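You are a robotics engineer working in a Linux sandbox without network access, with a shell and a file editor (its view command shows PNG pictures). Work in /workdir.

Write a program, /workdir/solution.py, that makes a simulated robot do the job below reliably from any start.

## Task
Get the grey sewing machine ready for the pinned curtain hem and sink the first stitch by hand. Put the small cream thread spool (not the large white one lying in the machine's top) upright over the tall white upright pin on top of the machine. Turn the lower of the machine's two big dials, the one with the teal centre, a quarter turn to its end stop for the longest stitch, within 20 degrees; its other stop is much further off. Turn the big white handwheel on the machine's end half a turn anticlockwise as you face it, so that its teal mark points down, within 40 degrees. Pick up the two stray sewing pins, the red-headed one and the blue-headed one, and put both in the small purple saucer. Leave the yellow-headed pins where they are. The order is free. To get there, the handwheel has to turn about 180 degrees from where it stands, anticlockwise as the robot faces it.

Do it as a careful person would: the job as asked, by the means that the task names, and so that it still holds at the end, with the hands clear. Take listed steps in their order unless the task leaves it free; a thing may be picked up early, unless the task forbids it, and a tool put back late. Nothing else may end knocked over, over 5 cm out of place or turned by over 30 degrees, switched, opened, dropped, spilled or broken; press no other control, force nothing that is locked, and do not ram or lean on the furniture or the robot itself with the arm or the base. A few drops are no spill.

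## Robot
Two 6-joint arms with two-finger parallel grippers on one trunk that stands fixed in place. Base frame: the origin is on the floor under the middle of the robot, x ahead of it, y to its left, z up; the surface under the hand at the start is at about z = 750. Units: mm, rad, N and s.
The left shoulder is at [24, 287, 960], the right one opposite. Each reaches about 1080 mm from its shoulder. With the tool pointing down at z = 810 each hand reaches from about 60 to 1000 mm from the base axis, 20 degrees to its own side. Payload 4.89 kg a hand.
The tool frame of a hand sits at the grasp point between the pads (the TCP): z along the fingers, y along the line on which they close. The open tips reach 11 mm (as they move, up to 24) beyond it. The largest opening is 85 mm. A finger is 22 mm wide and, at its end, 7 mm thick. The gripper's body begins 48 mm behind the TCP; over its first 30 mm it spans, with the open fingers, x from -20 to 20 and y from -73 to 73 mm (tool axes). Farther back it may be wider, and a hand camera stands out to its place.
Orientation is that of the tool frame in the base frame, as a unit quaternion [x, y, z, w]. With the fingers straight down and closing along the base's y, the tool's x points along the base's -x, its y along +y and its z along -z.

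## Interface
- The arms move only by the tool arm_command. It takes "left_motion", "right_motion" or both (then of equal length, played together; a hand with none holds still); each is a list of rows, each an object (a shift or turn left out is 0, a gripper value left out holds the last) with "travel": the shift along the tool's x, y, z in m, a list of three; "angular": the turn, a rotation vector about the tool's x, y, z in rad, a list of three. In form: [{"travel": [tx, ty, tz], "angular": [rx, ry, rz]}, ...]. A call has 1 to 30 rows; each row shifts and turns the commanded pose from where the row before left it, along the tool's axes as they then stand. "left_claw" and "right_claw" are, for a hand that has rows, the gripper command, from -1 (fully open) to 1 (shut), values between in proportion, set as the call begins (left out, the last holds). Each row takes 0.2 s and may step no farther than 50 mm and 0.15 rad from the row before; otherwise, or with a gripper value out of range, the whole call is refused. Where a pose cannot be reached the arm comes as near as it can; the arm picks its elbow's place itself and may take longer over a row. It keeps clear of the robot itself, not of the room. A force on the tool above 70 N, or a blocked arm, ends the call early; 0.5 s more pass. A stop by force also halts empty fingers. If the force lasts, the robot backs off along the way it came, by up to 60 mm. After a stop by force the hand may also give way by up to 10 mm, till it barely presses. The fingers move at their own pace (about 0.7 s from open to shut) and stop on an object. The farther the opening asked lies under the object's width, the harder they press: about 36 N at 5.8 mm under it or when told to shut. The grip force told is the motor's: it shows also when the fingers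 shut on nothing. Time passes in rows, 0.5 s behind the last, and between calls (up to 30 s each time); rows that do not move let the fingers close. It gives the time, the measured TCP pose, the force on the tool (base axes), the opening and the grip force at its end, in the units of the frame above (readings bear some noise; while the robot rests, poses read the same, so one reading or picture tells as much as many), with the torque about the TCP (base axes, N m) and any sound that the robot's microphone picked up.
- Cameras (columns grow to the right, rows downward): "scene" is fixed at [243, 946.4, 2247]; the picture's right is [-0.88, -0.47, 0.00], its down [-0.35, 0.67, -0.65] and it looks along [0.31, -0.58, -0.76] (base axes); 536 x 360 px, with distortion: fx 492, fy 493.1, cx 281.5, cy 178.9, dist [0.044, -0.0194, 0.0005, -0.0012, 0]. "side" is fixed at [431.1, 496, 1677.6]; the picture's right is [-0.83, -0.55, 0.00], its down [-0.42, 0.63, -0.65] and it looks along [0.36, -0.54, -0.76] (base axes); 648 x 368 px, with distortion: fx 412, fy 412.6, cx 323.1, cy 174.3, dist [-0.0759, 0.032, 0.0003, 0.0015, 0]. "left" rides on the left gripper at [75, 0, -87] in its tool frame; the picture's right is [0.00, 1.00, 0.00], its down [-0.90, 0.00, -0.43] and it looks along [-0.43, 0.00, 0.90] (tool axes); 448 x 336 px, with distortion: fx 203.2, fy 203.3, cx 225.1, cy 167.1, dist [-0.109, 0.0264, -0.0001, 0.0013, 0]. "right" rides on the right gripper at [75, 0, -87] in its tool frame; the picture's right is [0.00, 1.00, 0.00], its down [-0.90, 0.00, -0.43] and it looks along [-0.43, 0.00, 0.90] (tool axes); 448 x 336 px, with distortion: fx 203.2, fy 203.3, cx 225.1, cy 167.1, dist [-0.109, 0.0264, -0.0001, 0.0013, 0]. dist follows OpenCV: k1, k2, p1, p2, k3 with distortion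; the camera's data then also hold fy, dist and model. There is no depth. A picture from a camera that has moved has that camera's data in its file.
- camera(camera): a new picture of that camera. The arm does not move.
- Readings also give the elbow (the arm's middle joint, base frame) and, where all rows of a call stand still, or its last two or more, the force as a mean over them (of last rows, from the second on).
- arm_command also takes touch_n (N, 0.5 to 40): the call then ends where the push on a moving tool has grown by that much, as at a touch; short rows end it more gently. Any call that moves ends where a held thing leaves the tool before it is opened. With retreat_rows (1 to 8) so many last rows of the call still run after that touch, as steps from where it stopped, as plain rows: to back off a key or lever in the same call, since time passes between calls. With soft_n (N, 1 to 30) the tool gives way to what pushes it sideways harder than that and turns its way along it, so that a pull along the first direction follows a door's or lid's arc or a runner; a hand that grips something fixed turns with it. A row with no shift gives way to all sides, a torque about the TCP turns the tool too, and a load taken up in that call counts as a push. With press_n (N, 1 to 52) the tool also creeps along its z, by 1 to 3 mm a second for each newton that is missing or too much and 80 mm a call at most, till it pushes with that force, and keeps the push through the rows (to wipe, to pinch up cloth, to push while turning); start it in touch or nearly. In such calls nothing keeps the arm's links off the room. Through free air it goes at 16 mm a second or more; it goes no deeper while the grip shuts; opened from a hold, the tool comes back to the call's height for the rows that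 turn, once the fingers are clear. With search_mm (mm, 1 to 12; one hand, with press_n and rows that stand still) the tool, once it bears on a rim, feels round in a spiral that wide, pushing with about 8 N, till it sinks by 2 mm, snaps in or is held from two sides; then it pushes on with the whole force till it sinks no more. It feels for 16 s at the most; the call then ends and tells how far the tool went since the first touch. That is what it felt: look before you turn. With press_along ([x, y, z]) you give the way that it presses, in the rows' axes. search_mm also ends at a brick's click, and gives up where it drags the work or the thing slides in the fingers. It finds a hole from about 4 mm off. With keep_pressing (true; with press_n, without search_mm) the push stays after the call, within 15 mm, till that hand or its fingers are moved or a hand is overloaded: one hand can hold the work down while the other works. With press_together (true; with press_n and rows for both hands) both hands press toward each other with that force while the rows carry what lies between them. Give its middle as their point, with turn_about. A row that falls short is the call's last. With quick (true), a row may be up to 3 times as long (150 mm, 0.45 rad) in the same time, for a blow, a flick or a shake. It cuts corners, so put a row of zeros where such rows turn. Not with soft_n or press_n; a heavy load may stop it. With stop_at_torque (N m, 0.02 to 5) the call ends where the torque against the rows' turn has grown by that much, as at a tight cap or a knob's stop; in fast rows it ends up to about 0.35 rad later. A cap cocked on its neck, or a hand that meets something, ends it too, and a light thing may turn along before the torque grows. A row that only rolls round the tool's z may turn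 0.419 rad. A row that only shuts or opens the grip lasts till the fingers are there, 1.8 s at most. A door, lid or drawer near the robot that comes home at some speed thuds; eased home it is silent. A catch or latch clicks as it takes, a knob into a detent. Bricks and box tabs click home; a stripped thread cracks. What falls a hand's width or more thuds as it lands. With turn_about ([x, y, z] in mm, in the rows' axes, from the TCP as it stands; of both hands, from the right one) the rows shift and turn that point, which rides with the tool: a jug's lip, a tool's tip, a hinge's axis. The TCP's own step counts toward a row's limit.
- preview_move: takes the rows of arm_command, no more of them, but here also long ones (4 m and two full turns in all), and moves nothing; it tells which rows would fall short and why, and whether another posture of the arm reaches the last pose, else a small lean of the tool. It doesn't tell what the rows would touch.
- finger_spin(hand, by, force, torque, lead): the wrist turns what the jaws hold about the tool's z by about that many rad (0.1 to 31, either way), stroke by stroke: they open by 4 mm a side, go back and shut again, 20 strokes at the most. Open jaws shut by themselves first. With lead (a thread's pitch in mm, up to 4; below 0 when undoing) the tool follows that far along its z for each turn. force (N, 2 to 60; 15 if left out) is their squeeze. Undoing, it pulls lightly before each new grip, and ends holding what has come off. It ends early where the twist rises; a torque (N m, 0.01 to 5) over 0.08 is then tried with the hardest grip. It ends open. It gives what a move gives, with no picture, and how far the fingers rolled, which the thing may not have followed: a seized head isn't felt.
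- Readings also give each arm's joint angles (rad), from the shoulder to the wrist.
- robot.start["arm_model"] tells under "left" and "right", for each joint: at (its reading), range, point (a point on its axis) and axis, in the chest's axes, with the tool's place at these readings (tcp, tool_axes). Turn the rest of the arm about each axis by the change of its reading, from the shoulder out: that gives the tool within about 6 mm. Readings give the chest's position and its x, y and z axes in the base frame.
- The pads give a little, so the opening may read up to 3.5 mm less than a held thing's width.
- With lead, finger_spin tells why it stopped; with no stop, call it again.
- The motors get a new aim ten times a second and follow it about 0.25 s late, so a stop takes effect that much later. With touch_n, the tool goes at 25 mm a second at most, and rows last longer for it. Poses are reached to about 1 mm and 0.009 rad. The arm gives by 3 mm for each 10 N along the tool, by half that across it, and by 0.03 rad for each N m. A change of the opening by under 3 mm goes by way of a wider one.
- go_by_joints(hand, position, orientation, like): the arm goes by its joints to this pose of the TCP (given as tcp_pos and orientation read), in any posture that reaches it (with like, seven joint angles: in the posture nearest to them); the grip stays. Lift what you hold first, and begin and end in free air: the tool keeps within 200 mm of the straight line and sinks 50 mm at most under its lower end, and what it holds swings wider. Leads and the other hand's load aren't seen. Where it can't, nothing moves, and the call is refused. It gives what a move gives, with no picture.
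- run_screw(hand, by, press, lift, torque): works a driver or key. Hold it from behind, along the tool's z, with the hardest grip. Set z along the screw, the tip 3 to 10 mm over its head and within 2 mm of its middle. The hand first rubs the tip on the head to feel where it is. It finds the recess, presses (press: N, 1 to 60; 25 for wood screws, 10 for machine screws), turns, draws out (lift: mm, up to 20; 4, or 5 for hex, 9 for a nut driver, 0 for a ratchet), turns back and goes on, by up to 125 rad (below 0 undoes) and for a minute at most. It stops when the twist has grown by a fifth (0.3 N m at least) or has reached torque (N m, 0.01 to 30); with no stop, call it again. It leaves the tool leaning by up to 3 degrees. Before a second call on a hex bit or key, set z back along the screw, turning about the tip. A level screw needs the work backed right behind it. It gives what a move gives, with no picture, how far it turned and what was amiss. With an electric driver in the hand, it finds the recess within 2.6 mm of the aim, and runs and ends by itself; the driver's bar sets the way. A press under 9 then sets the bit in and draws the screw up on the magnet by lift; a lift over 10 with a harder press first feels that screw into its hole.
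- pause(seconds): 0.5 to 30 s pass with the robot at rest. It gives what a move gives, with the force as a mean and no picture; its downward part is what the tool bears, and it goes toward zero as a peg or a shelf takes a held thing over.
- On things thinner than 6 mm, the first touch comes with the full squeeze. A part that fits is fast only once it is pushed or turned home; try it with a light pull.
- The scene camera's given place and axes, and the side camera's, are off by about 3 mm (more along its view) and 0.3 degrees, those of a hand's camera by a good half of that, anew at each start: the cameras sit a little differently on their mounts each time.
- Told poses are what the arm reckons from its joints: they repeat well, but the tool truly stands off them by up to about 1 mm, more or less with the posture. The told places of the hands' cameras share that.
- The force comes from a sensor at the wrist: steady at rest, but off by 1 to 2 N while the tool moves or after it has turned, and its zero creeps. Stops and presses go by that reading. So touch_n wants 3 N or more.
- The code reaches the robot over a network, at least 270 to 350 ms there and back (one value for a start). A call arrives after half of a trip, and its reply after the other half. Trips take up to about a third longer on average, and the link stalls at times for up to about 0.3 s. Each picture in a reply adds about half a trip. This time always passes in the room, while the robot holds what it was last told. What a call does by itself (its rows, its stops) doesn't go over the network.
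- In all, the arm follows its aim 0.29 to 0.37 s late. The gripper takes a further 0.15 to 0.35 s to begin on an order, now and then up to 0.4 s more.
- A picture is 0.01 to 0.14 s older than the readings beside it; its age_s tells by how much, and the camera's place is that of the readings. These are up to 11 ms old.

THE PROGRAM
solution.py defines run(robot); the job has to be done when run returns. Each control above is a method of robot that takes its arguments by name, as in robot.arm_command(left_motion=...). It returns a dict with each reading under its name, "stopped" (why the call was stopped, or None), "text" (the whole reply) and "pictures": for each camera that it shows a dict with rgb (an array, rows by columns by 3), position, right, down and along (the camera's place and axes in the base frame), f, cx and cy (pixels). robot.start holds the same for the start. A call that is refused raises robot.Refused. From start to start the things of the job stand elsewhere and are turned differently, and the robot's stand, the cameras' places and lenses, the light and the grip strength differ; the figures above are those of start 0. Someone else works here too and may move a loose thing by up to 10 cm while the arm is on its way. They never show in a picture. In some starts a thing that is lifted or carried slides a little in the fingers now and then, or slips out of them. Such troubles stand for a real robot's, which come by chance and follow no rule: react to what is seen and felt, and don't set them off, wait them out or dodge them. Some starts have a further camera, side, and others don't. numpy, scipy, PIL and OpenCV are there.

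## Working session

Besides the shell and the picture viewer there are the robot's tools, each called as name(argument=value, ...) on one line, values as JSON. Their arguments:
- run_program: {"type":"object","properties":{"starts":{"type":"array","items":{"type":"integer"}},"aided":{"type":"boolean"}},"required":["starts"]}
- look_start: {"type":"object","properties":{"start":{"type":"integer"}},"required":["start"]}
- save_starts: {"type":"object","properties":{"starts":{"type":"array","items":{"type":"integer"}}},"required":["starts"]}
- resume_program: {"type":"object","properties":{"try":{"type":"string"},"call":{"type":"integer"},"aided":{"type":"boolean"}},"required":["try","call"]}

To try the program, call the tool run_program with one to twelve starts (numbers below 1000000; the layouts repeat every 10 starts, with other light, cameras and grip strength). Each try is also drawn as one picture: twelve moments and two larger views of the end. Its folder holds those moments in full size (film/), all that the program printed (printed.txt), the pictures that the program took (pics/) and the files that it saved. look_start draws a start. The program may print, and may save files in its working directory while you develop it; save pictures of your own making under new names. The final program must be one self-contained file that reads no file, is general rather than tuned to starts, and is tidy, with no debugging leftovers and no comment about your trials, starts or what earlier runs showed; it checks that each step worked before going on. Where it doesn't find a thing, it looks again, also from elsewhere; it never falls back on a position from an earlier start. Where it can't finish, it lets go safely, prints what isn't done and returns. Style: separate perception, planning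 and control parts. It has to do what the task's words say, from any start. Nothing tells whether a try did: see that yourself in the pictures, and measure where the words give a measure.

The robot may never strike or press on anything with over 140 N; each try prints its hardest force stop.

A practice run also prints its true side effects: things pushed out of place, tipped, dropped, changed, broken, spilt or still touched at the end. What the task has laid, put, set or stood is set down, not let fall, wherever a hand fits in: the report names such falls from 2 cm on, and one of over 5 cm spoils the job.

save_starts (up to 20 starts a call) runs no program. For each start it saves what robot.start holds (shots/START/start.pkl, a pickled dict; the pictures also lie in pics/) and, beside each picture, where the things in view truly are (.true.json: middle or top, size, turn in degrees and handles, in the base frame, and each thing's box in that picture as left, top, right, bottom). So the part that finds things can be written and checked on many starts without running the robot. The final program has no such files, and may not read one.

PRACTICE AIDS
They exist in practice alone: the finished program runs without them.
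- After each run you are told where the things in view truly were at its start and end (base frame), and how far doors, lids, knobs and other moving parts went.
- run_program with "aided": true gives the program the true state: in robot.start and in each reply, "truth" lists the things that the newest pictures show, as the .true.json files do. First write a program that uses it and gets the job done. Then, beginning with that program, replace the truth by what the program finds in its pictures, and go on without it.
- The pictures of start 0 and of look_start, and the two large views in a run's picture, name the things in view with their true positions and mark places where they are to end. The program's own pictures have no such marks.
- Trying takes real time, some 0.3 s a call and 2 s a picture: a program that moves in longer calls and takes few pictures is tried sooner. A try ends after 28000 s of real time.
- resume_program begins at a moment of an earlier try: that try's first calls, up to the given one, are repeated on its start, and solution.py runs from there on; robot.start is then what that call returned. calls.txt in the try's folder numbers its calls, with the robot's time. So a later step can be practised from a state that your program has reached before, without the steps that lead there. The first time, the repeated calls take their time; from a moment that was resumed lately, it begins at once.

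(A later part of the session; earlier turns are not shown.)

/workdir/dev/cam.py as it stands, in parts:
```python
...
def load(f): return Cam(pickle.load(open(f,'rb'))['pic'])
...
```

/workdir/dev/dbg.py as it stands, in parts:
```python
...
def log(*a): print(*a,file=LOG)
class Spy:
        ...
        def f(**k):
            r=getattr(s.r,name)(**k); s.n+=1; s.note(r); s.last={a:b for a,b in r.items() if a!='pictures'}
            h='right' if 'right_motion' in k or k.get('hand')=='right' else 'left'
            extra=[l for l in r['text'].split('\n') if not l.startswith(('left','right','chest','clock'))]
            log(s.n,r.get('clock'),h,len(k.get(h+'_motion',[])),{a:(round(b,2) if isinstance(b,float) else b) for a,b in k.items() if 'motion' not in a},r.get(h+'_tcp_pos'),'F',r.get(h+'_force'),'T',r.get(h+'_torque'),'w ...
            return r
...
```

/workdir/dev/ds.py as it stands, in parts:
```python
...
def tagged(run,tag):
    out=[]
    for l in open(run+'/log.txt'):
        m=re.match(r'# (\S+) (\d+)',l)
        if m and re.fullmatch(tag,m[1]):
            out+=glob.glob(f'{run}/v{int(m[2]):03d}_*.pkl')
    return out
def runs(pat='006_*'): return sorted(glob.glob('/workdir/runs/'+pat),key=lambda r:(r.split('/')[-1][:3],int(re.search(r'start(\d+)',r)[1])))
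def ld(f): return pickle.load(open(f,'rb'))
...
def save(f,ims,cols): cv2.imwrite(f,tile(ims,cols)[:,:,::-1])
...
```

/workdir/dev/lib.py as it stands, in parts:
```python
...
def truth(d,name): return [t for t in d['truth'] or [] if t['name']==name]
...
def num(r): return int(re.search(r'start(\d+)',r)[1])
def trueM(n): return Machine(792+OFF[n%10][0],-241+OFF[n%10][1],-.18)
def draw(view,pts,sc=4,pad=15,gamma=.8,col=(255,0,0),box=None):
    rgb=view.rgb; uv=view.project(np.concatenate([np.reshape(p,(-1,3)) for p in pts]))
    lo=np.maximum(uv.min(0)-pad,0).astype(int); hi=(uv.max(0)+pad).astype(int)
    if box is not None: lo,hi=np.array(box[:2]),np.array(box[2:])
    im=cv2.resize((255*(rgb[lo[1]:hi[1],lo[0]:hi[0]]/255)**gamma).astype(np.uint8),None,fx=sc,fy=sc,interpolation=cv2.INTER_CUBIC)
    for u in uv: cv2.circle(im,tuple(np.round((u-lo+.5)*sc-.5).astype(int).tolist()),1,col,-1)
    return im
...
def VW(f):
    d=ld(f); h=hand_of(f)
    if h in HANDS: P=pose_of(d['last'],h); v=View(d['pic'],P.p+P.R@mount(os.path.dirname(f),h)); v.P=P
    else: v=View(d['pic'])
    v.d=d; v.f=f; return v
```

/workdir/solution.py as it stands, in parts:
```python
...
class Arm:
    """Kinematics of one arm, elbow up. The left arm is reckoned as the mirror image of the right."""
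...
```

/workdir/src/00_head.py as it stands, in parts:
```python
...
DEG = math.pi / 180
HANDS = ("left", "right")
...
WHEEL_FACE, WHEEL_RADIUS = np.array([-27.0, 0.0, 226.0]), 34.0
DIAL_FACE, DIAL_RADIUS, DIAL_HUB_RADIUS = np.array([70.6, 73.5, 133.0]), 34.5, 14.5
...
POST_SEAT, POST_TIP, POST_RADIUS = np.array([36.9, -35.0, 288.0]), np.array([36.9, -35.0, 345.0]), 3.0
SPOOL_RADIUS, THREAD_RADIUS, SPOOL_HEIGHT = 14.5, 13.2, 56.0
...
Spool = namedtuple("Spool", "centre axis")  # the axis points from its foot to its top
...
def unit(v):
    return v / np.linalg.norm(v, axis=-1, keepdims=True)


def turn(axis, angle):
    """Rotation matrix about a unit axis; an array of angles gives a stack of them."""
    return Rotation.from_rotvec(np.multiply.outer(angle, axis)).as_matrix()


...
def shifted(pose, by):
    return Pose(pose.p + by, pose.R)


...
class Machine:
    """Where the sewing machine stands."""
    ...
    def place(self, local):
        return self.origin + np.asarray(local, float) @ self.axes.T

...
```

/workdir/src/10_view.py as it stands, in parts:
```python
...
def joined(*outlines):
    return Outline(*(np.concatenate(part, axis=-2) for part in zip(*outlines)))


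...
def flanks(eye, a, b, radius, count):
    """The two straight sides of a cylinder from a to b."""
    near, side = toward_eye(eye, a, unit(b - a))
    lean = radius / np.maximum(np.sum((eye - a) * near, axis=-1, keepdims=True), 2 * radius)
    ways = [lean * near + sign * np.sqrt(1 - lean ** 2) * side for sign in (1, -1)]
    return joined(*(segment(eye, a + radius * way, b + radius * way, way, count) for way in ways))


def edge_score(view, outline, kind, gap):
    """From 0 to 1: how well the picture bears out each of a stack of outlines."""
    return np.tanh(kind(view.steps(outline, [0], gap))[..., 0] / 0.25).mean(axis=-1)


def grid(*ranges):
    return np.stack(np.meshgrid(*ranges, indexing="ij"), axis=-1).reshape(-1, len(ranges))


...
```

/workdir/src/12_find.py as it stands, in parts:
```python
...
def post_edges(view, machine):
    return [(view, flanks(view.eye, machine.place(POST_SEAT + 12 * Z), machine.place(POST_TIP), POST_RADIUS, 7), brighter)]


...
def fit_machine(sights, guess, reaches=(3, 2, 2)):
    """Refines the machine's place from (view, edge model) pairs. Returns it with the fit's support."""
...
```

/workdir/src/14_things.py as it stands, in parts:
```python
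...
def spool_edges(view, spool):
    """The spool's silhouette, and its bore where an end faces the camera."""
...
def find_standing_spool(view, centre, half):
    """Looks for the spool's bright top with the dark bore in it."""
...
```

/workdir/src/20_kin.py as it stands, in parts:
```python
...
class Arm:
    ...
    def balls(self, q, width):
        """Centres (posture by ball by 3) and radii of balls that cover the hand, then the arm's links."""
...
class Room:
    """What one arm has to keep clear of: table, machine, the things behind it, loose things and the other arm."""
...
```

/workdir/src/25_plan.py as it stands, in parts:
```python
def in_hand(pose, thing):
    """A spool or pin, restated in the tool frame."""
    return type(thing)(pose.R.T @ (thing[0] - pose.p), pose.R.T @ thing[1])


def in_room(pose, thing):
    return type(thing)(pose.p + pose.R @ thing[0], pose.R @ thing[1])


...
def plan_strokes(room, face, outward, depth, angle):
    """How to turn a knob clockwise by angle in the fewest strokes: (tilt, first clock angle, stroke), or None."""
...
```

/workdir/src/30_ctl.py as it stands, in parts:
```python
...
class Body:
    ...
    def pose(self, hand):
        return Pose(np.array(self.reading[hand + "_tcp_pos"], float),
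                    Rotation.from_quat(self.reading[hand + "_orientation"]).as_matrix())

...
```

View /workdir/tmp/z.png

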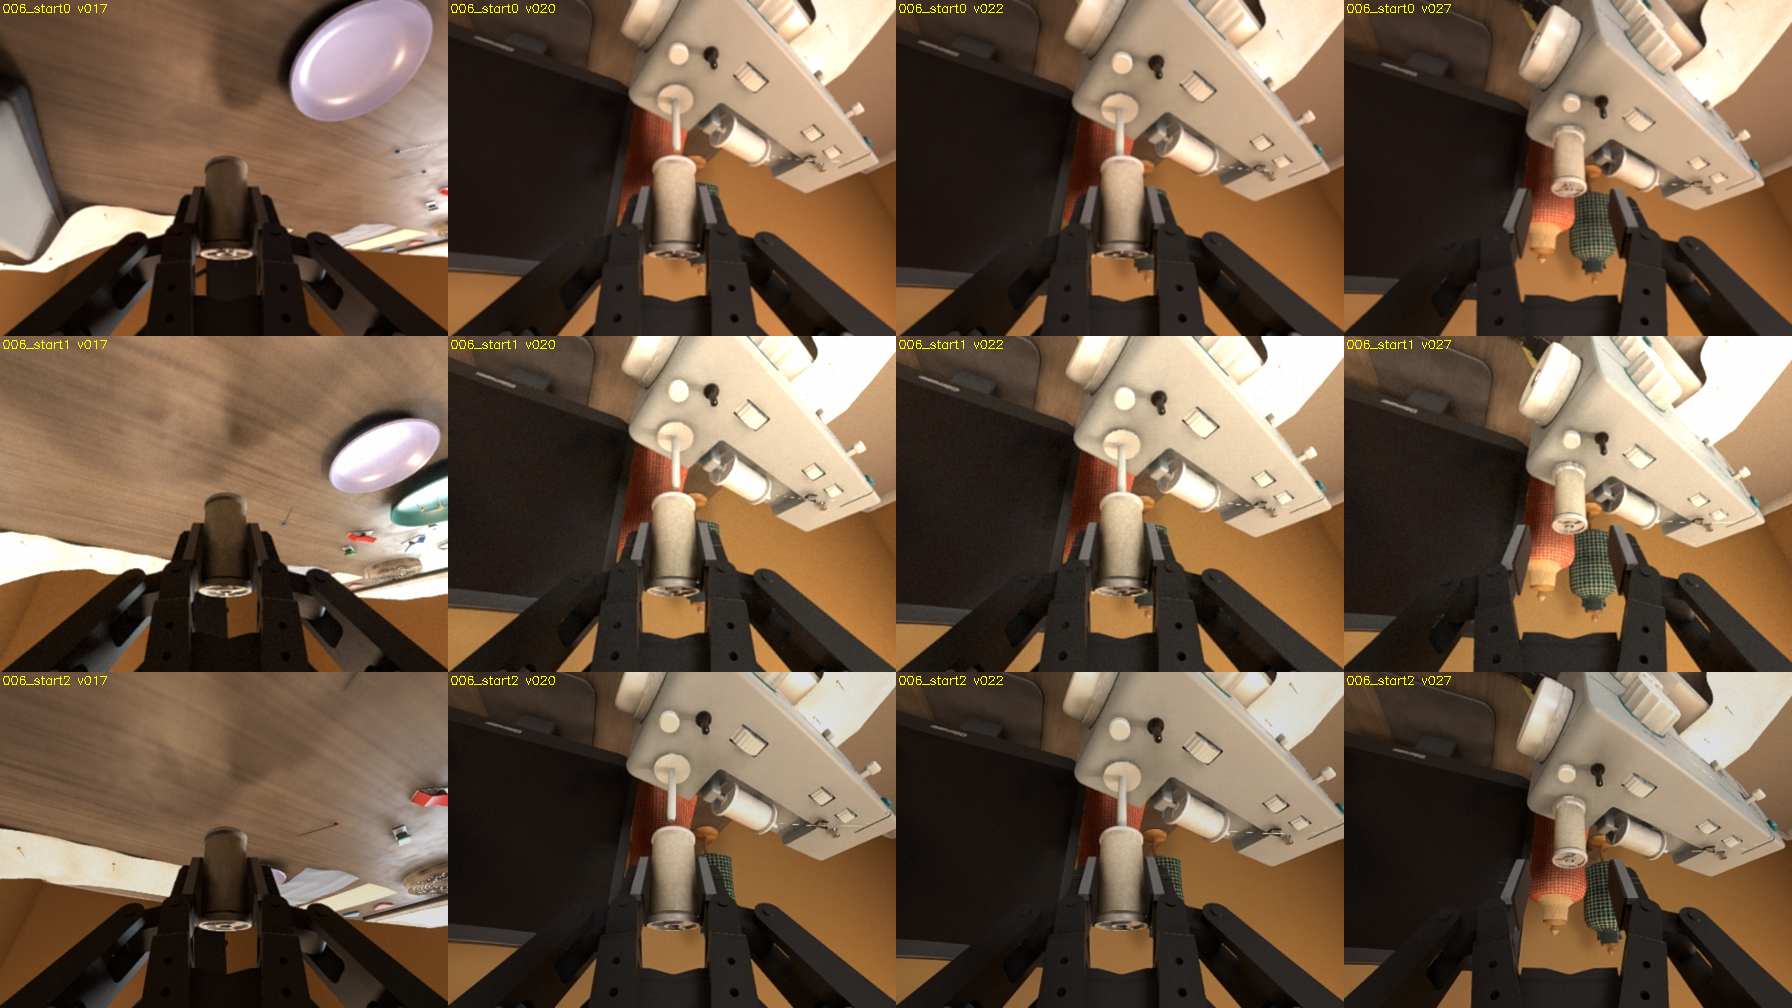

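```bash
cd /workdir && cat > tmp/a.py <<'E'
import sys; sys.path.insert(0,'/workdir/dev')
from lib import *
def nominal(r):
    # held spool from the grip pose and truth before the grip
    L=open(r+'/log.txt').read().split('\n')
    pre=VW(tagged(r,'spoolpre')[-1]); c=np.array(truth(pre.d,'thread spool')[0]['centre'])
    cands=[x for x in find_standing_spool(pre,c,20) if x[2]>.6]
    c=max(cands,key=lambda x:x[2])[0]
    P=shifted(pre.P,70*pre.P.R[:,2]); h=in_hand(P,Spool(c,Z))
    return Spool(h.centre*[1,0,1],unit(h.axis*[1,0,1]))
if __name__=='__main__':
  ims=[]
  for r in runs():
    if not tagged(r,'hover'): continue
    M=trueM(num(r)); h=nominal(r); v=VW(tagged(r,'hover')[0]); S=in_room(v.P,h)
    print(num(r),h.centre.round(1),h.axis.round(2),S.centre.round(1),truth(v.d,'thread spool')[0]['centre'],truth(v.d,'thread spool')[0]['tilt'])
    pts=[o.points for _,o,_ in spool_edges(v,S)+post_edges(v,M)]+[arc(v.eye,M.place(POST_SEAT),Z,15,20).points]
    ims.append(draw(v,pts,sc=5,pad=12,box=(190,75,262,270)))
  save('/workdir/tmp/z.png',ims[:5],5)
E
python3 tmp/a.py
```

```text
0 [ 2.2  0.  11.4] [-0.5   0.   -0.86] [ 819.4 -281.8 1138.5] [820.0, -282.0, 1139.0] 2
1 [ 0.5  0.  13.9] [-0.5  -0.   -0.87] [ 721.2 -384.2 1136.9] [720.0, -382.0, 1138.0] 0
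2 [ 0.9  0.  13.2] [-0.5  -0.   -0.87] [ 774.1 -333.6 1137.8] [774.0, -333.0, 1138.0] 0
3 [ 1.1  0.  12.9] [-0.5   0.   -0.87] [ 823.5 -282.9 1138.4] [823.0, -282.0, 1139.0] 0
5 [ 1.3  0.  12.7] [-0.5  -0.   -0.87] [ 820.7 -284.4 1135.8] [821.0, -283.0, 1136.0] 0
6 [ 1.7 -0.  13.2] [-0.5   0.   -0.87] [ 821.7 -282.4 1138.1] [821.0, -281.0, 1137.0] 3
7 [ 2.2  0.  13.6] [-0.5  -0.   -0.87] [ 872.  -282.9 1136.4] [872.0, -282.0, 1137.0] 0
8 [ 1.5  0.  12.3] [-0.51  0.   -0.86] [ 771.6 -332.5 1139.3] [771.0, -332.0, 1139.0] 0
9 [ 1.1 -0.  14.3] [-0.51  0.   -0.86] [ 822.5 -334.8 1135.6] [822.0, -334.0, 1137.0] 0
```

View /workdir/tmp/z.png

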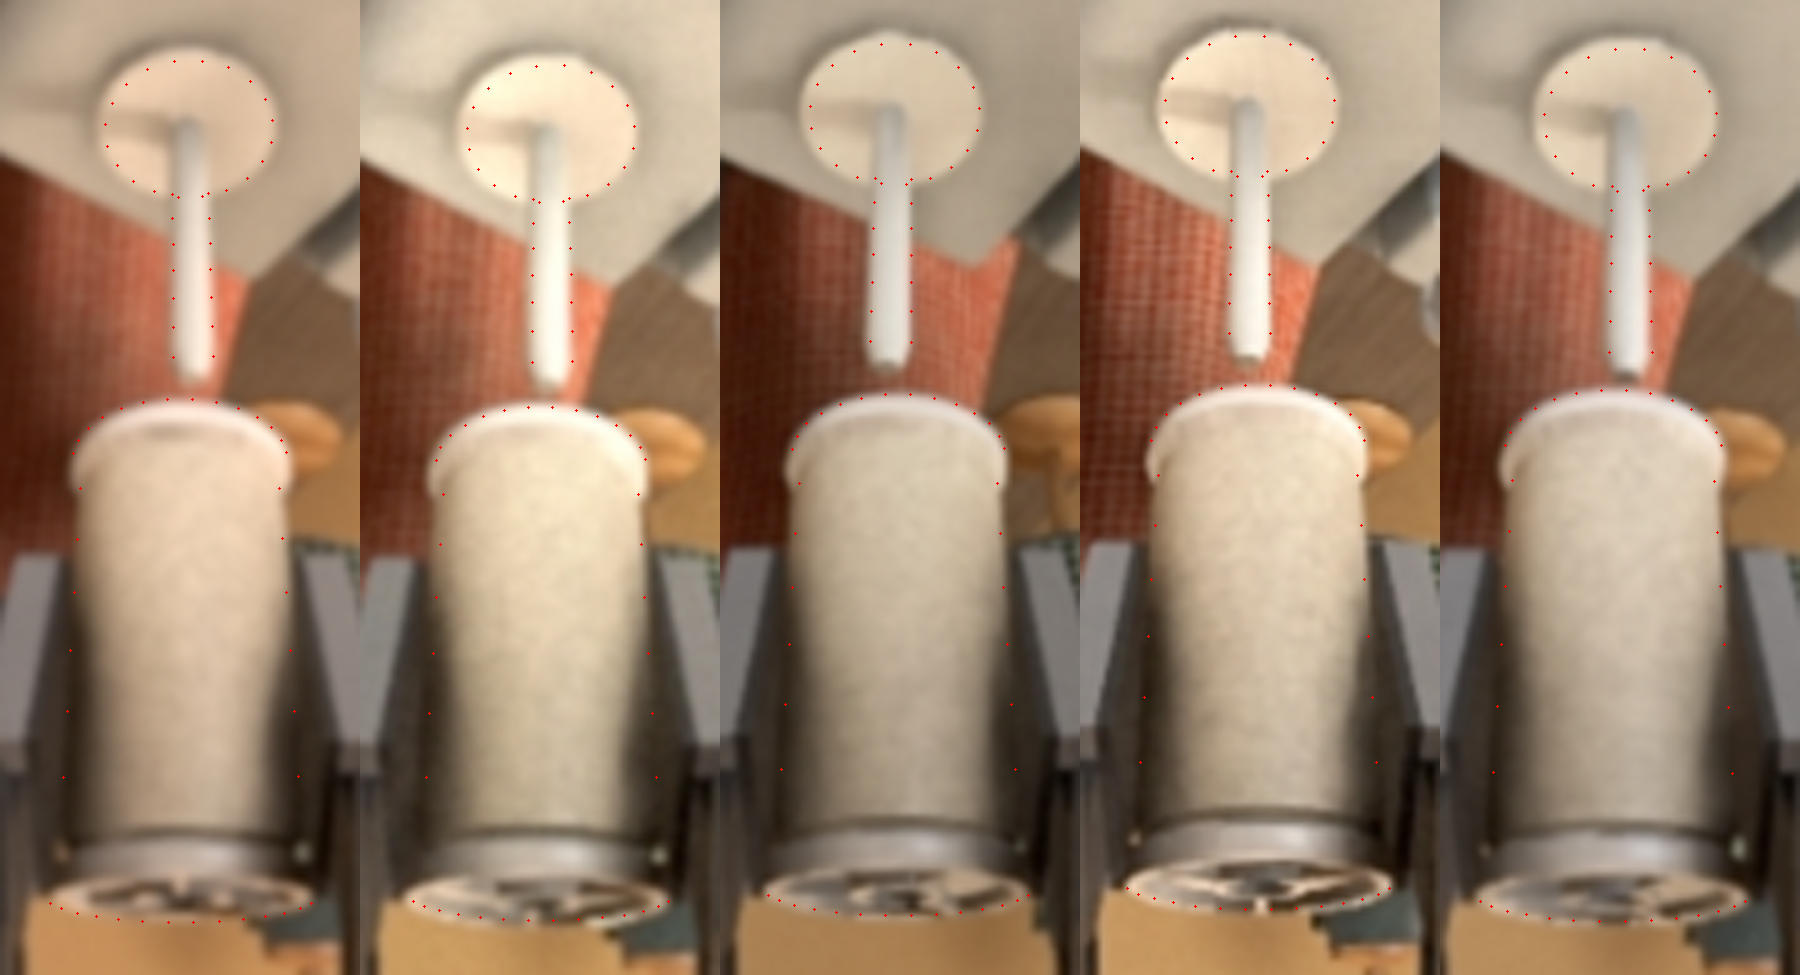

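```bash
cd /workdir && cp tmp/a.py tmp/nom.py && cat > tmp/b.py <<'E'
import sys; sys.path.insert(0,'/workdir/dev'); sys.path.insert(0,'/workdir/tmp')
from lib import *
from nom import nominal
import time
def held_edges(view, spool):
    eye = view.eye
    foot, top = (spool.centre + end * SPOOL_HEIGHT / 2 * spool.axis for end in (-1, 1))
    return [(view, joined(arc(eye, foot, spool.axis, SPOOL_RADIUS, 16, -90, 90), arc(eye, foot+3*spool.axis, spool.axis, SPOOL_RADIUS, 2, -170, 170),
                          flanks(eye, foot + 7 * spool.axis, foot + 16 * spool.axis, 13.4, 3)), different),
            (view, arc(eye, top, spool.axis, SPOOL_RADIUS, 24), different)]
def fit_held(view,pose,held):
    def slid(by):
        return Spool(pose.p+(held.centre+by[...,:1]*X+by[...,1:2]*Z)@pose.R.T,(turn(Y,by[...,2])@held.axis)@pose.R.T)
    slides=grid(np.arange(-10,10.1,1),np.arange(-10,10.1,1),np.arange(-24,25,3)*DEG)
    score=sum(edge_score(view,o,k,2.5) for _,o,k in held_edges(view,slid(slides)))
    g=slides[score.argmax()]
    by,s=fit(lambda by:held_edges(view,slid(by)),g,np.array([3,3,.1]),(2,2))
    return slid(by),s,score.max()
rng=np.random.default_rng(0); ims=[]
for r in runs():
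    if not tagged(r,'hover'): continue
    M=trueM(num(r)); h=nominal(r)
    for tag in('hover','lifted'):
        v=VW(tagged(r,tag)[0]); S=in_room(v.P,h); out=[]
        for k in range(3):
            g=Spool(h.centre+rng.uniform(-6,6,3)*[1,0,1],turn(Y,rng.uniform(-.25,.25))@h.axis)
            t=time.time(); F,s,sc=fit_held(v,v.P,g); f=in_hand(v.P,F)
            fw=unit(v.P.R[:,2]*[1,1,0]); d=(F.centre-28*F.axis)-(S.centre-28*S.axis)
            out.append('(%.1f %.1f %.1f s%.2f %.2f)'%(d@fw,d[2],math.asin(np.cross(h.axis,f.axis)[1])/DEG,s,sc))
        print(num(r),tag,*out,'%.2f'%(time.time()-t))
        if tag=='hover': ims.append(draw(v,[o.points for _,o,_ in held_edges(v,F)],sc=5,box=(190,145,262,270)))
save('/workdir/tmp/z.png',ims,5)
E
python3 tmp/b.py
```

```text
0 hover (0.3 -0.4 2.9 s0.87 1.81) (1.1 -3.1 11.6 s0.81 1.84) (0.3 -0.4 2.9 s0.87 1.83) 0.16
0 lifted (1.3 -0.1 -0.9 s0.91 1.75) (1.3 -0.1 -1.0 s0.91 1.76) (1.3 -0.1 -1.0 s0.91 1.77) 0.15
1 hover (-2.1 1.2 0.5 s0.92 1.83) (-1.0 -2.5 11.9 s0.71 1.84) (-2.1 1.2 0.4 s0.92 1.85) 0.15
1 lifted (-1.0 1.2 -1.4 s0.90 1.76) (-1.0 1.2 -1.4 s0.90 1.76) (-1.1 1.3 -1.4 s0.88 1.78) 0.15
2 hover (-0.9 0.4 1.7 s0.91 1.86) (-0.9 0.4 1.6 s0.91 1.85) (-0.9 0.3 1.7 s0.91 1.84) 0.15
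2 lifted (-0.5 0.4 -0.0 s0.81 1.74) (-0.5 0.4 -0.1 s0.83 1.75) (-0.5 0.4 -0.1 s0.83 1.73) 0.15
3 hover (-0.8 0.7 0.6 s0.98 1.90) (-0.8 0.7 0.5 s0.98 1.89) (-0.8 0.7 0.5 s0.96 1.89) 0.16
3 lifted (-0.3 0.1 1.0 s0.90 1.79) (-0.2 0.1 1.1 s0.90 1.82) (-0.2 0.1 1.0 s0.92 1.81) 0.15
5 hover (-0.9 0.6 0.4 s0.96 1.87) (-0.9 0.6 0.4 s0.96 1.87) (-0.9 0.7 0.4 s0.96 1.87) 0.15
5 lifted (-0.2 0.8 -1.0 s0.89 1.74) (-2.3 2.3 8.5 s0.64 1.74) (-0.2 0.8 -1.0 s0.89 1.75) 0.15
6 hover (-1.8 -0.3 3.9 s0.92 1.81) (-1.8 -0.4 4.2 s0.90 1.81) (-1.9 -0.3 3.9 s0.92 1.81) 0.16
6 lifted (4.3 -0.1 -1.3 s0.75 1.70) (4.4 -0.2 -1.4 s0.73 1.69) (10.5 -1.1 -2.6 s0.81 1.72) 0.15
7 hover (-0.4 0.6 0.6 s1.00 1.92) (-0.4 0.6 0.7 s1.00 1.92) (-0.4 0.6 0.7 s1.00 1.93) 0.17
7 lifted (0.2 1.0 -0.7 s0.85 1.77) (0.2 1.1 -0.7 s0.85 1.75) (0.2 1.1 -0.7 s0.85 1.75) 0.17
8 hover (0.1 0.1 0.1 s0.94 1.85) (1.5 -3.6 11.4 s0.75 1.85) (1.3 -3.5 11.1 s0.79 1.83) 0.18
8 lifted (0.8 -0.1 -0.3 s0.89 1.73) (0.9 -0.1 -0.2 s0.89 1.72) (0.8 -0.1 -0.1 s0.89 1.72) 0.17
9 hover (-1.4 1.4 -0.1 s0.92 1.83) (-1.4 1.3 0.1 s0.87 1.85) (-1.3 1.2 0.4 s0.92 1.86) 0.17
9 lifted (0.9 1.6 -2.2 s0.83 1.77) (1.2 1.6 -2.2 s0.79 1.77) (0.1 1.8 -2.1 s0.85 1.76) 0.17
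```

View /workdir/tmp/z.png

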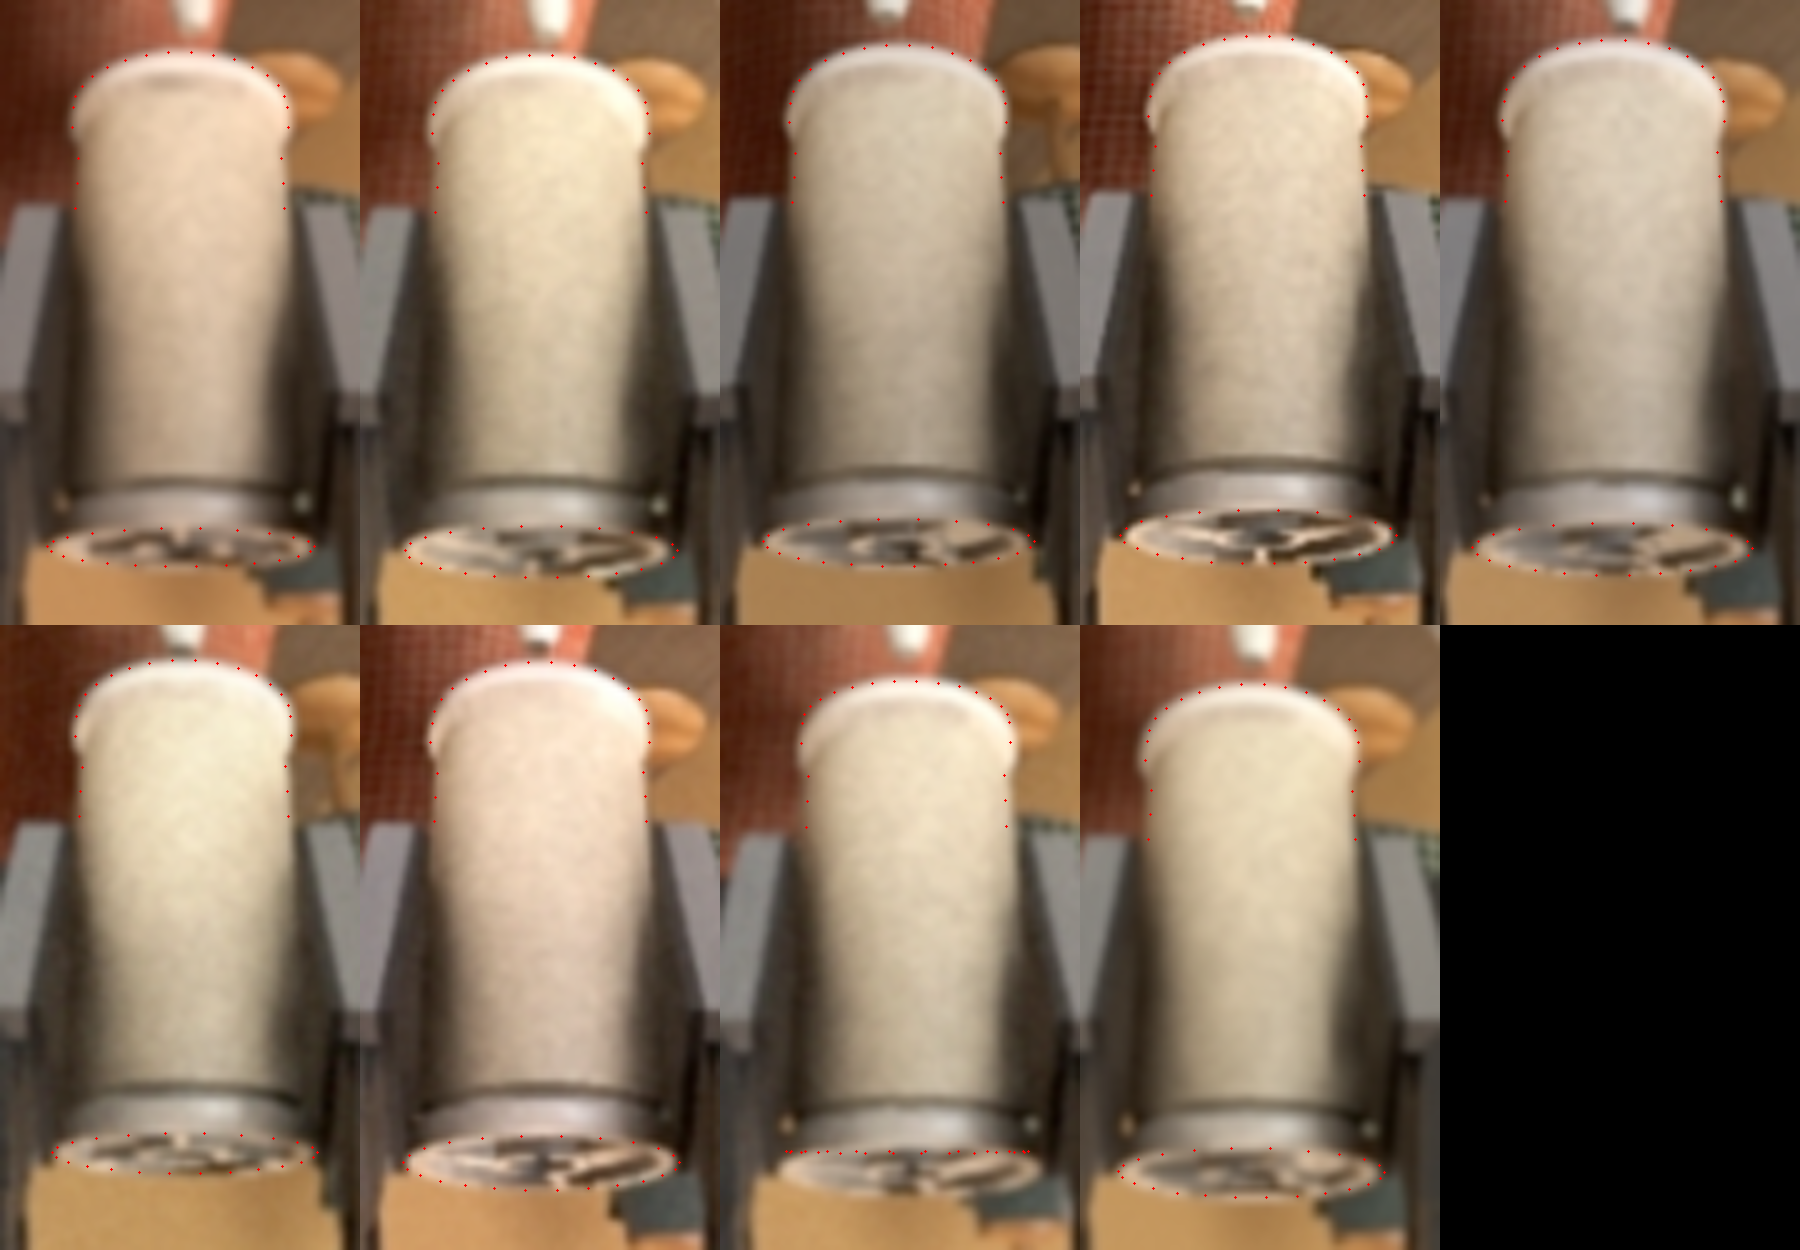

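```bash
cd /workdir && cat > tmp/b2.py <<'E'
exec(open('/workdir/tmp/b.py').read().split('rng=')[0])
def seat_edges(view,machine):
    return post_edges(view,machine)+[(view,arc(view.eye,machine.place(POST_SEAT-.7*Z),Z,16.2,16,-150,150),brighter),(view,arc(view.eye,machine.place(POST_TIP-1*Z),Z,2.2,2,150,210),brighter)]
rng=np.random.default_rng(0); ims=[]
for r in runs():
    if not tagged(r,'hover'): continue
    M=trueM(num(r)); v=VW(tagged(r,'hover')[0]); out=[]
    ov=VW(tagged(r,'overview')[0]); Mo,so=fit_machine([(ov,machine_edges)],M)
    fw=unit(v.P.R[:,2]*[1,1,0]); sd=np.cross(Z,fw)
    def e(m): d=m.place(POST_SEAT)-M.place(POST_SEAT); return '%.1f %.1f %.1f'%(d@fw,d@sd,d[2])
    for k in range(3):
        g=Machine(*(M.origin[:2]+rng.uniform(-3,3,2)),M.yaw)
        F,s=fit_machine([(v,seat_edges)],g,(5,3,2)); out.append('(%s s%.2f)'%(e(F),s))
    p=VW(tagged(r,'placed')[0]); w=VW(tagged(r,'wheel')[0])
    def seated(view,c):
        by,s=fit(lambda by:spool_edges(view,Spool(c+by,Z)),np.zeros(3),np.array([1.,1,5]),(4,2,2)); return by.round(1),round(s,2)
    c=M.place(POST_SEAT)+28*Z
    print(num(r),'ov',e(Mo),*out,'placed',*seated(p,c),'wheel',*seated(w,c),truth(p.d,'thread spool')[0]['centre']-c.round())
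    ims.append(draw(v,[o.points for _,o,_ in seat_edges(v,F)],sc=5,box=(195,75,255,165)))
    ims.append(draw(p,[o.points for _,o,_ in spool_edges(p,Spool(c,Z))],sc=5,box=(195,115,255,205)))
w=VW(tagged(runs()[4],'wheel')[0]); print(seated(w,trueM(4).place(POST_SEAT)+28*Z))
save('/workdir/tmp/z.png',ims[:12],6)
E
python3 tmp/b2.py; grep -h -A8 'stuck' runs/006_start0/log.txt | cut -c1-330 | head -8
```

```text
0 ov 0.2 1.4 0.2 (-0.3 -0.0 -0.1 s0.81) (-0.3 -0.0 -0.1 s0.81) (-0.3 -0.0 -0.1 s0.84) placed [ 0.  -0.4 -0.6] 0.75 wheel [-0.   0.6 -1.1] 0.81 [0. 0. 0.]
1 ov -0.5 -1.8 -0.1 (-0.1 -0.4 -0.1 s0.86) (-0.0 -0.4 -0.1 s0.86) (-0.0 -0.4 -0.1 s0.86) placed [ 0.6 -0.4 -0.7] 0.77 wheel [-0.6 -0.5 -1.6] 0.78 [0. 0. 0.]
2 ov 0.8 0.6 0.3 (0.1 -0.4 -0.1 s0.90) (0.1 -0.4 -0.1 s0.90) (0.1 -0.4 -0.1 s0.90) placed [ 0.2 -0.3 -0. ] 0.75 wheel [-0.1  0.  -0.3] 0.79 [ 0. -1.  0.]
3 ov 1.0 0.5 0.3 (0.7 0.0 -0.1 s0.86) (0.7 0.0 -0.1 s0.87) (0.7 0.0 -0.1 s0.86) placed [-0.8 -0.1  0.3] 0.65 wheel [-0.5 -0.4 -0.1] 0.83 [-1. -1.  0.]
5 ov 0.9 -0.2 0.2 (-0.2 -0.5 -0.1 s0.87) (-0.2 -0.5 -0.1 s0.84) (-0.2 -0.5 -0.1 s0.87) placed [ 0.3 -0.5 -0.5] 0.87 wheel [-0.3 -0.2 -1.3] 0.77 [0. 0. 0.]
6 ov 0.7 0.6 0.2 (0.6 -0.0 -0.1 s0.87) (0.6 -0.0 -0.1 s0.87) (0.6 -0.0 -0.1 s0.87) placed [ 0.  -0.5 -0.1] 0.74 wheel [-0.1  0.5 -1.3] 0.82 [0. 0. 0.]
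7 ov 0.9 0.5 0.4 (-0.1 -0.5 -0.1 s0.87) (-0.1 -0.5 -0.1 s0.87) (-0.1 -0.5 -0.1 s0.87) placed [-0.  -0.6 -0.7] 0.77 wheel [-0.3 -0.4 -0.2] 0.83 [-1.  0.  0.]
8 ov 2.2 0.1 0.4 (0.7 -0.3 -0.1 s0.86) (0.7 -0.3 -0.1 s0.86) (0.7 -0.3 -0.1 s0.86) placed [-0.1 -0.9  0.3] 0.74 wheel [-0.2 -0.   0.2] 0.75 [0. 0. 0.]
9 ov 0.1 0.4 0.4 (-0.5 -0.3 -0.1 s0.87) (-0.5 -0.3 -0.1 s0.87) (-0.5 -0.3 -0.1 s0.87) placed [-0.1 -1.2 -0.2] 0.75 wheel [-0.4 -0.3 -0.2] 0.87 [-1. -1.  0.]
(array([ 0. , -0.3, -1.2]), 0.3)
stuck [ 1.00914439  1.7951193  57.3       ]
24 54.2 right 3 {'press_n': 6, 'search_mm': 5, 'press_along': [0.49671812951901606, 0.0016536983482036138, 0.867910343923209]} [819.8, -277.7, 1076.8] F [-0.2, 0.1, 0.8] T [-0.01, -0.06, 0.02] w 28.8 36.0 3 (right hand): it sank and bears again, or is held from two sides ['the right tool went since the first touch: [-1.7, -1.6, 
after [-0.89085561  0.5951193  -0.2       ]
25 56.0 right 1 {'right_claw': -0.18} [819.8, -277.7, 1076.8] F [-0.3, 0.5, 0.0] T [-0.04, -0.05, 0.0] w 50.4 0.1  
26 57.7 right 4 {} [807.6, -248.8, 1133.1] F [-0.1, 0.0, -0.6] T [-0.02, -0.05, -0.01] w 50.4 0.1  
# placed 27
27 camera right [('spool', [822.0, -282.0, 1066.0], 56.0, 0), ('e pin', [801.0, 224.0, 751.0], 138.0, 2), ('aucer', [727.0, 45.0, 757.0], 98.0, 0), ('e pin', [762.0, 179.0, 751.0], -51.0, 2)]
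28 62.7 right 17 {'right_claw': -1.0} [309.9, -299.2, 1310.5] F [4.1, 2.9, -2.1] T [-0.42, 0.53, 0.08] w 85.2 0.1  
```

View /workdir/tmp/z.png

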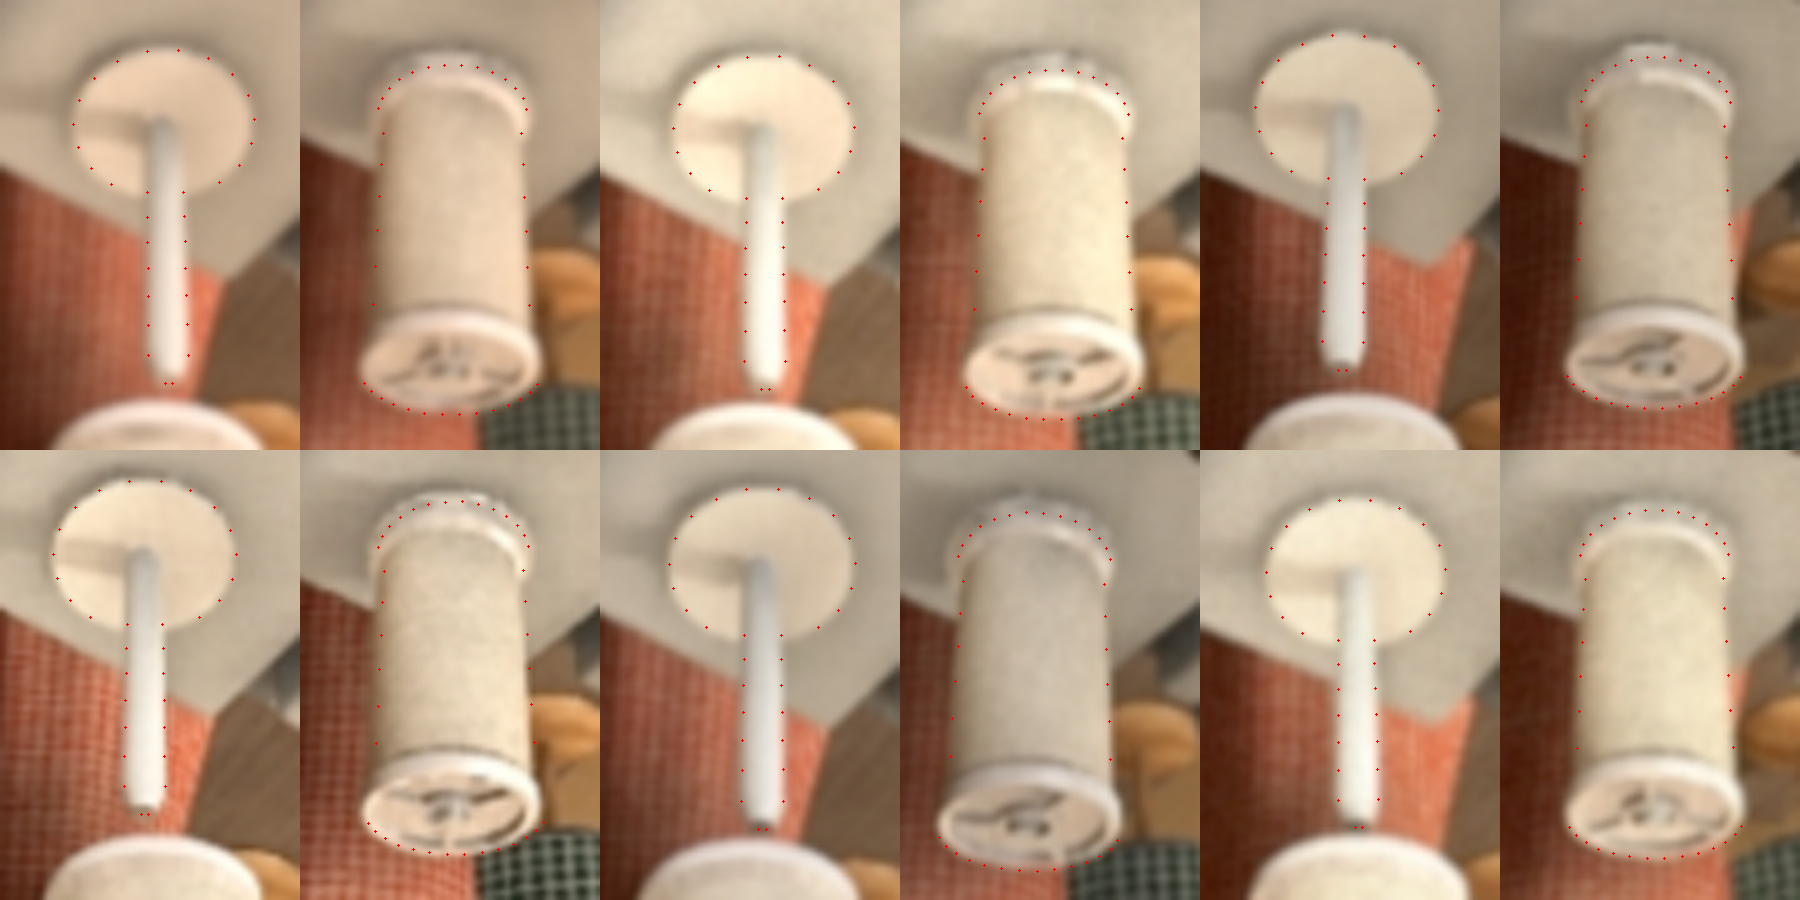

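```bash
cd /workdir && grep -n -i -B1 -A14 'knob_pose' dev/e4.py | head -60; ls runs; grep -h 'stop_at_torque' runs/005*/log.txt | cut -c1-260; grep -h -B4 -A3 LOST runs/006_start2/log.txt runs/006_start9/log.txt | cut -c1-260; python3 - <<'E'
import pickle
s=pickle.load(open('/workdir/shots/0/start.pkl','rb')); print(s.keys()); print(s['arm_model']['left']['range'], s['pictures'].keys(), s['pictures']['left'].keys())
E
```

```text
002_start3
003_start3
004_start2
005_start2
006_start0
006_start1
006_start2
006_start3
006_start4
006_start5
006_start6
006_start7
006_start8
006_start9
62 133.0 left 1 {'left_claw': 1.0} [690.4, 144.8, 774.6] F [-1.1, 0.4, 0.2] T [-0.09, -0.19, 0.01] w 3.6 33.8  
63 134.8 left 4 {} [690.7, 144.8, 819.0] F [-0.7, 1.5, -0.4] T [-0.24, -0.12, -0.01] w 0.0 28.5  
64 135.8 left 9 {} [691.2, 144.5, 819.7] F [-0.6, 1.2, 0.3] T [-0.2, -0.07, -0.01] w 0.0 28.4 1 (left hand): the held thing left the tool 
   route 2 err [0. 0. 0.] [0. 0. 0.]
LOST stopped in row 1 (left hand): the held thing left the tool; the commanded pose is now the measured one
# lost 65
65 camera left [('spool', [772.0, -333.0, 1066.0], 142.0, 0), ('aucer', [941.0, 225.0, 757.0], 68.0, 0), ('e pin', [713.0, 146.0, 751.0], -177.0, 2)]
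66 137.9 left 3 {} [690.6, 145.0, 858.8] F [-0.4, 1.4, -1.1] T [-0.21, -0.07, -0.02] w 0.0 28.8  
--
62 130.3 left 1 {'left_claw': 1.0} [754.6, 157.9, 774.8] F [-0.2, 0.1, 0.3] T [-0.03, -0.03, 0.0] w 3.5 16.5  
63 132.2 left 4 {} [754.9, 158.8, 819.3] F [-0.6, 0.1, -1.0] T [-0.02, -0.09, -0.01] w 3.5 17.1  
64 134.8 left 6 {} [899.0, 137.8, 830.2] F [-0.2, -0.1, -0.8] T [0.01, -0.03, 0.0] w 0.0 15.0 6 (left hand): the held thing left the tool 
   route 2 err [0. 0. 0.] [0. 0. 0.]
LOST stopped in row 6 (left hand): the held thing left the tool; the commanded pose is now the measured one
# lost 65
65 camera left [('spool', [821.0, -333.0, 1066.0], 37.0, 0), ('e pin', [924.0, 132.0, 755.0], 164.0, 2), ('aucer', [920.0, 133.0, 757.0], -159.0, 0), ('e pin', [856.0, 136.0, 751.0], 157.0, 2)]
66 137.1 left 3 {} [898.8, 137.7, 870.4] F [0.0, -0.4, -0.6] T [0.05, 0.01, -0.02] w 0.0 15.7  
dict_keys(['stopped', 'text', 'clock', 'left_tcp_pos', 'left_orientation', 'left_force', 'left_torque', 'left_width', 'left_gripper_force', 'left_joint angles', 'left_elbow', 'right_tcp_pos', 'right_orientation', 'right_force', 'right_torque', 'right_width', 'right_gripper_force', 'right_joint angles', 'right_elbow', 'chest position', 'chest axes', 'pictures', 'arm_model'])
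[[-2.96706, 2.96706], [-1.65806, 1.95477], [0.0, 0.0], [0.03491, 2.86234], [-1.15192, 4.76475], [-2.96706, 2.96706], [-3.05433, 3.05433]] dict_keys(['scene', 'right', 'left', 'side']) dict_keys(['position', 'right', 'down', 'along', 'f', 'cx', 'cy', 'fy', 'dist', 'model', 'age_s', 'rgb'])
```

```bash
cd /workdir && cat dev/fake.py; cat tmp/t.py; cat > tmp/k.py <<'E'
import sys,time; sys.path.insert(0,'/workdir/dev')
from lib import *
PARK=np.array([-0.05,-0.45,1.45,1.0,1.57,0])
for n in (0,1,2,7,9):
    s=ld(f'/workdir/shots/{n}/start.pkl'); A={h:Arm(h,s) for h in HANDS}; M=trueM(n)
    for h,o in(('left','right'),('right','left')):
        t=time.time()
        a=plan_strokes(Room(A[h],M,A[o].balls(PARK,85),spool_placed=True,touching='dial'),M.place(DIAL_FACE),M.v,13,95*DEG)
        b=plan_strokes(Room(A[h],M,A[o].balls(PARK,85),spool_placed=True,touching='wheel'),M.place(WHEEL_FACE),-M.u,19,-180*DEG)
        print(n,h,a and (np.array(a)/DEG).round(1),b and (np.array(b)/DEG).round(1),round(time.time()-t,1))
E
python3 tmp/k.py
```

```text
# a kinematic stand-in for the robot, to catch plain errors before a real try
import pickle,json,glob,numpy as np
from scipy.spatial.transform import Rotation
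class Fake:
    class Refused(Exception): pass
    def __init__(s,m,n,pins):
        s.m=m; s.start=pickle.load(open(f'/workdir/shots/{n}/start.pkl','rb'))
        s.start['truth']=json.load(open(f'/workdir/shots/{n}/pics/000_scene.true.json'))['things']+[{'name':'loose pin','centre':[x,y,751],'yaw':w} for x,y,w in pins]
        s.r=dict(s.start); s.arms={h:m.Arm(h,s.start) for h in m.HANDS}
    def camera(s,camera): return dict(s.r,pictures=s.start['pictures'])
    def pause(s,seconds): return dict(s.r)
    def arm_command(s,**k):
        for h in s.m.HANDS:
            if h+'_motion' not in k: continue
            p=np.array(s.r[h+'_tcp_pos']); R=Rotation.from_quat(s.r[h+'_orientation']).as_matrix()
            assert 1<=len(k[h+'_motion'])<=30
            for row in k[h+'_motion']:
                assert np.linalg.norm(row['travel'])<=.05 and np.linalg.norm(row['angular'])<=.15
                p=p+R@row['travel']*1000; R=R@Rotation.from_rotvec(row['angular']).as_matrix(); s.r['clock']+=.2
            a=s.arms[h]; lo,hi=a.low,a.high; a.low,a.high=lo-.1,hi+.1; q=a.joints([s.m.Pose(p,R)])[0]; a.low,a.high=lo,hi; assert not np.isnan(q).any()
            s.r.update({h+'_tcp_pos':p.round(1).tolist(),h+'_orientation':Rotation.from_matrix(R).as_quat().tolist(),h+'_joint angles':np.insert(q,2,0).tolist()})
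            if h+'_claw' in k: s.r[h+'_width']=(1-k[h+'_claw'])*42.5
        s.r['clock']+=1
        return dict(s.r,pictures={},text='')
import sys,os,time; sys.path[:0]=['/workdir','/workdir/dev']; os.makedirs('/tmp/fk',exist_ok=True); os.chdir('/tmp/fk')
import solution as m, fake
for n in range(10):
    t=time.time(); f=fake.Fake(m,n,[(832,125,148),(714,46,-100)]); m.run(f); print(n,f.r['clock'],time.time()-t)
0 left [30.  18.7 31.7] [   0.  153. -180.] 0.8
0 right None [ 15.  -49.5 -60. ] 0.7
1 left [22.  -2.8 47.5] [   0.   15. -180.] 0.7
1 right [ 22.  -11.3  13.6] [ 15.  -43.5 -60. ] 0.7
2 left [22.   4.8 47.5] [   0.  153. -180.] 0.7
2 right None [ 15.  -49.5 -60. ] 0.7
7 left [52.  33.1 23.8] [   0.  153. -180.] 0.6
7 right None [ 15. -51. -60.] 0.7
9 left [35.  33.1 23.8] [   0.  153. -180.] 0.6
9 right None [ 15.  -49.5 -60. ] 0.7
```

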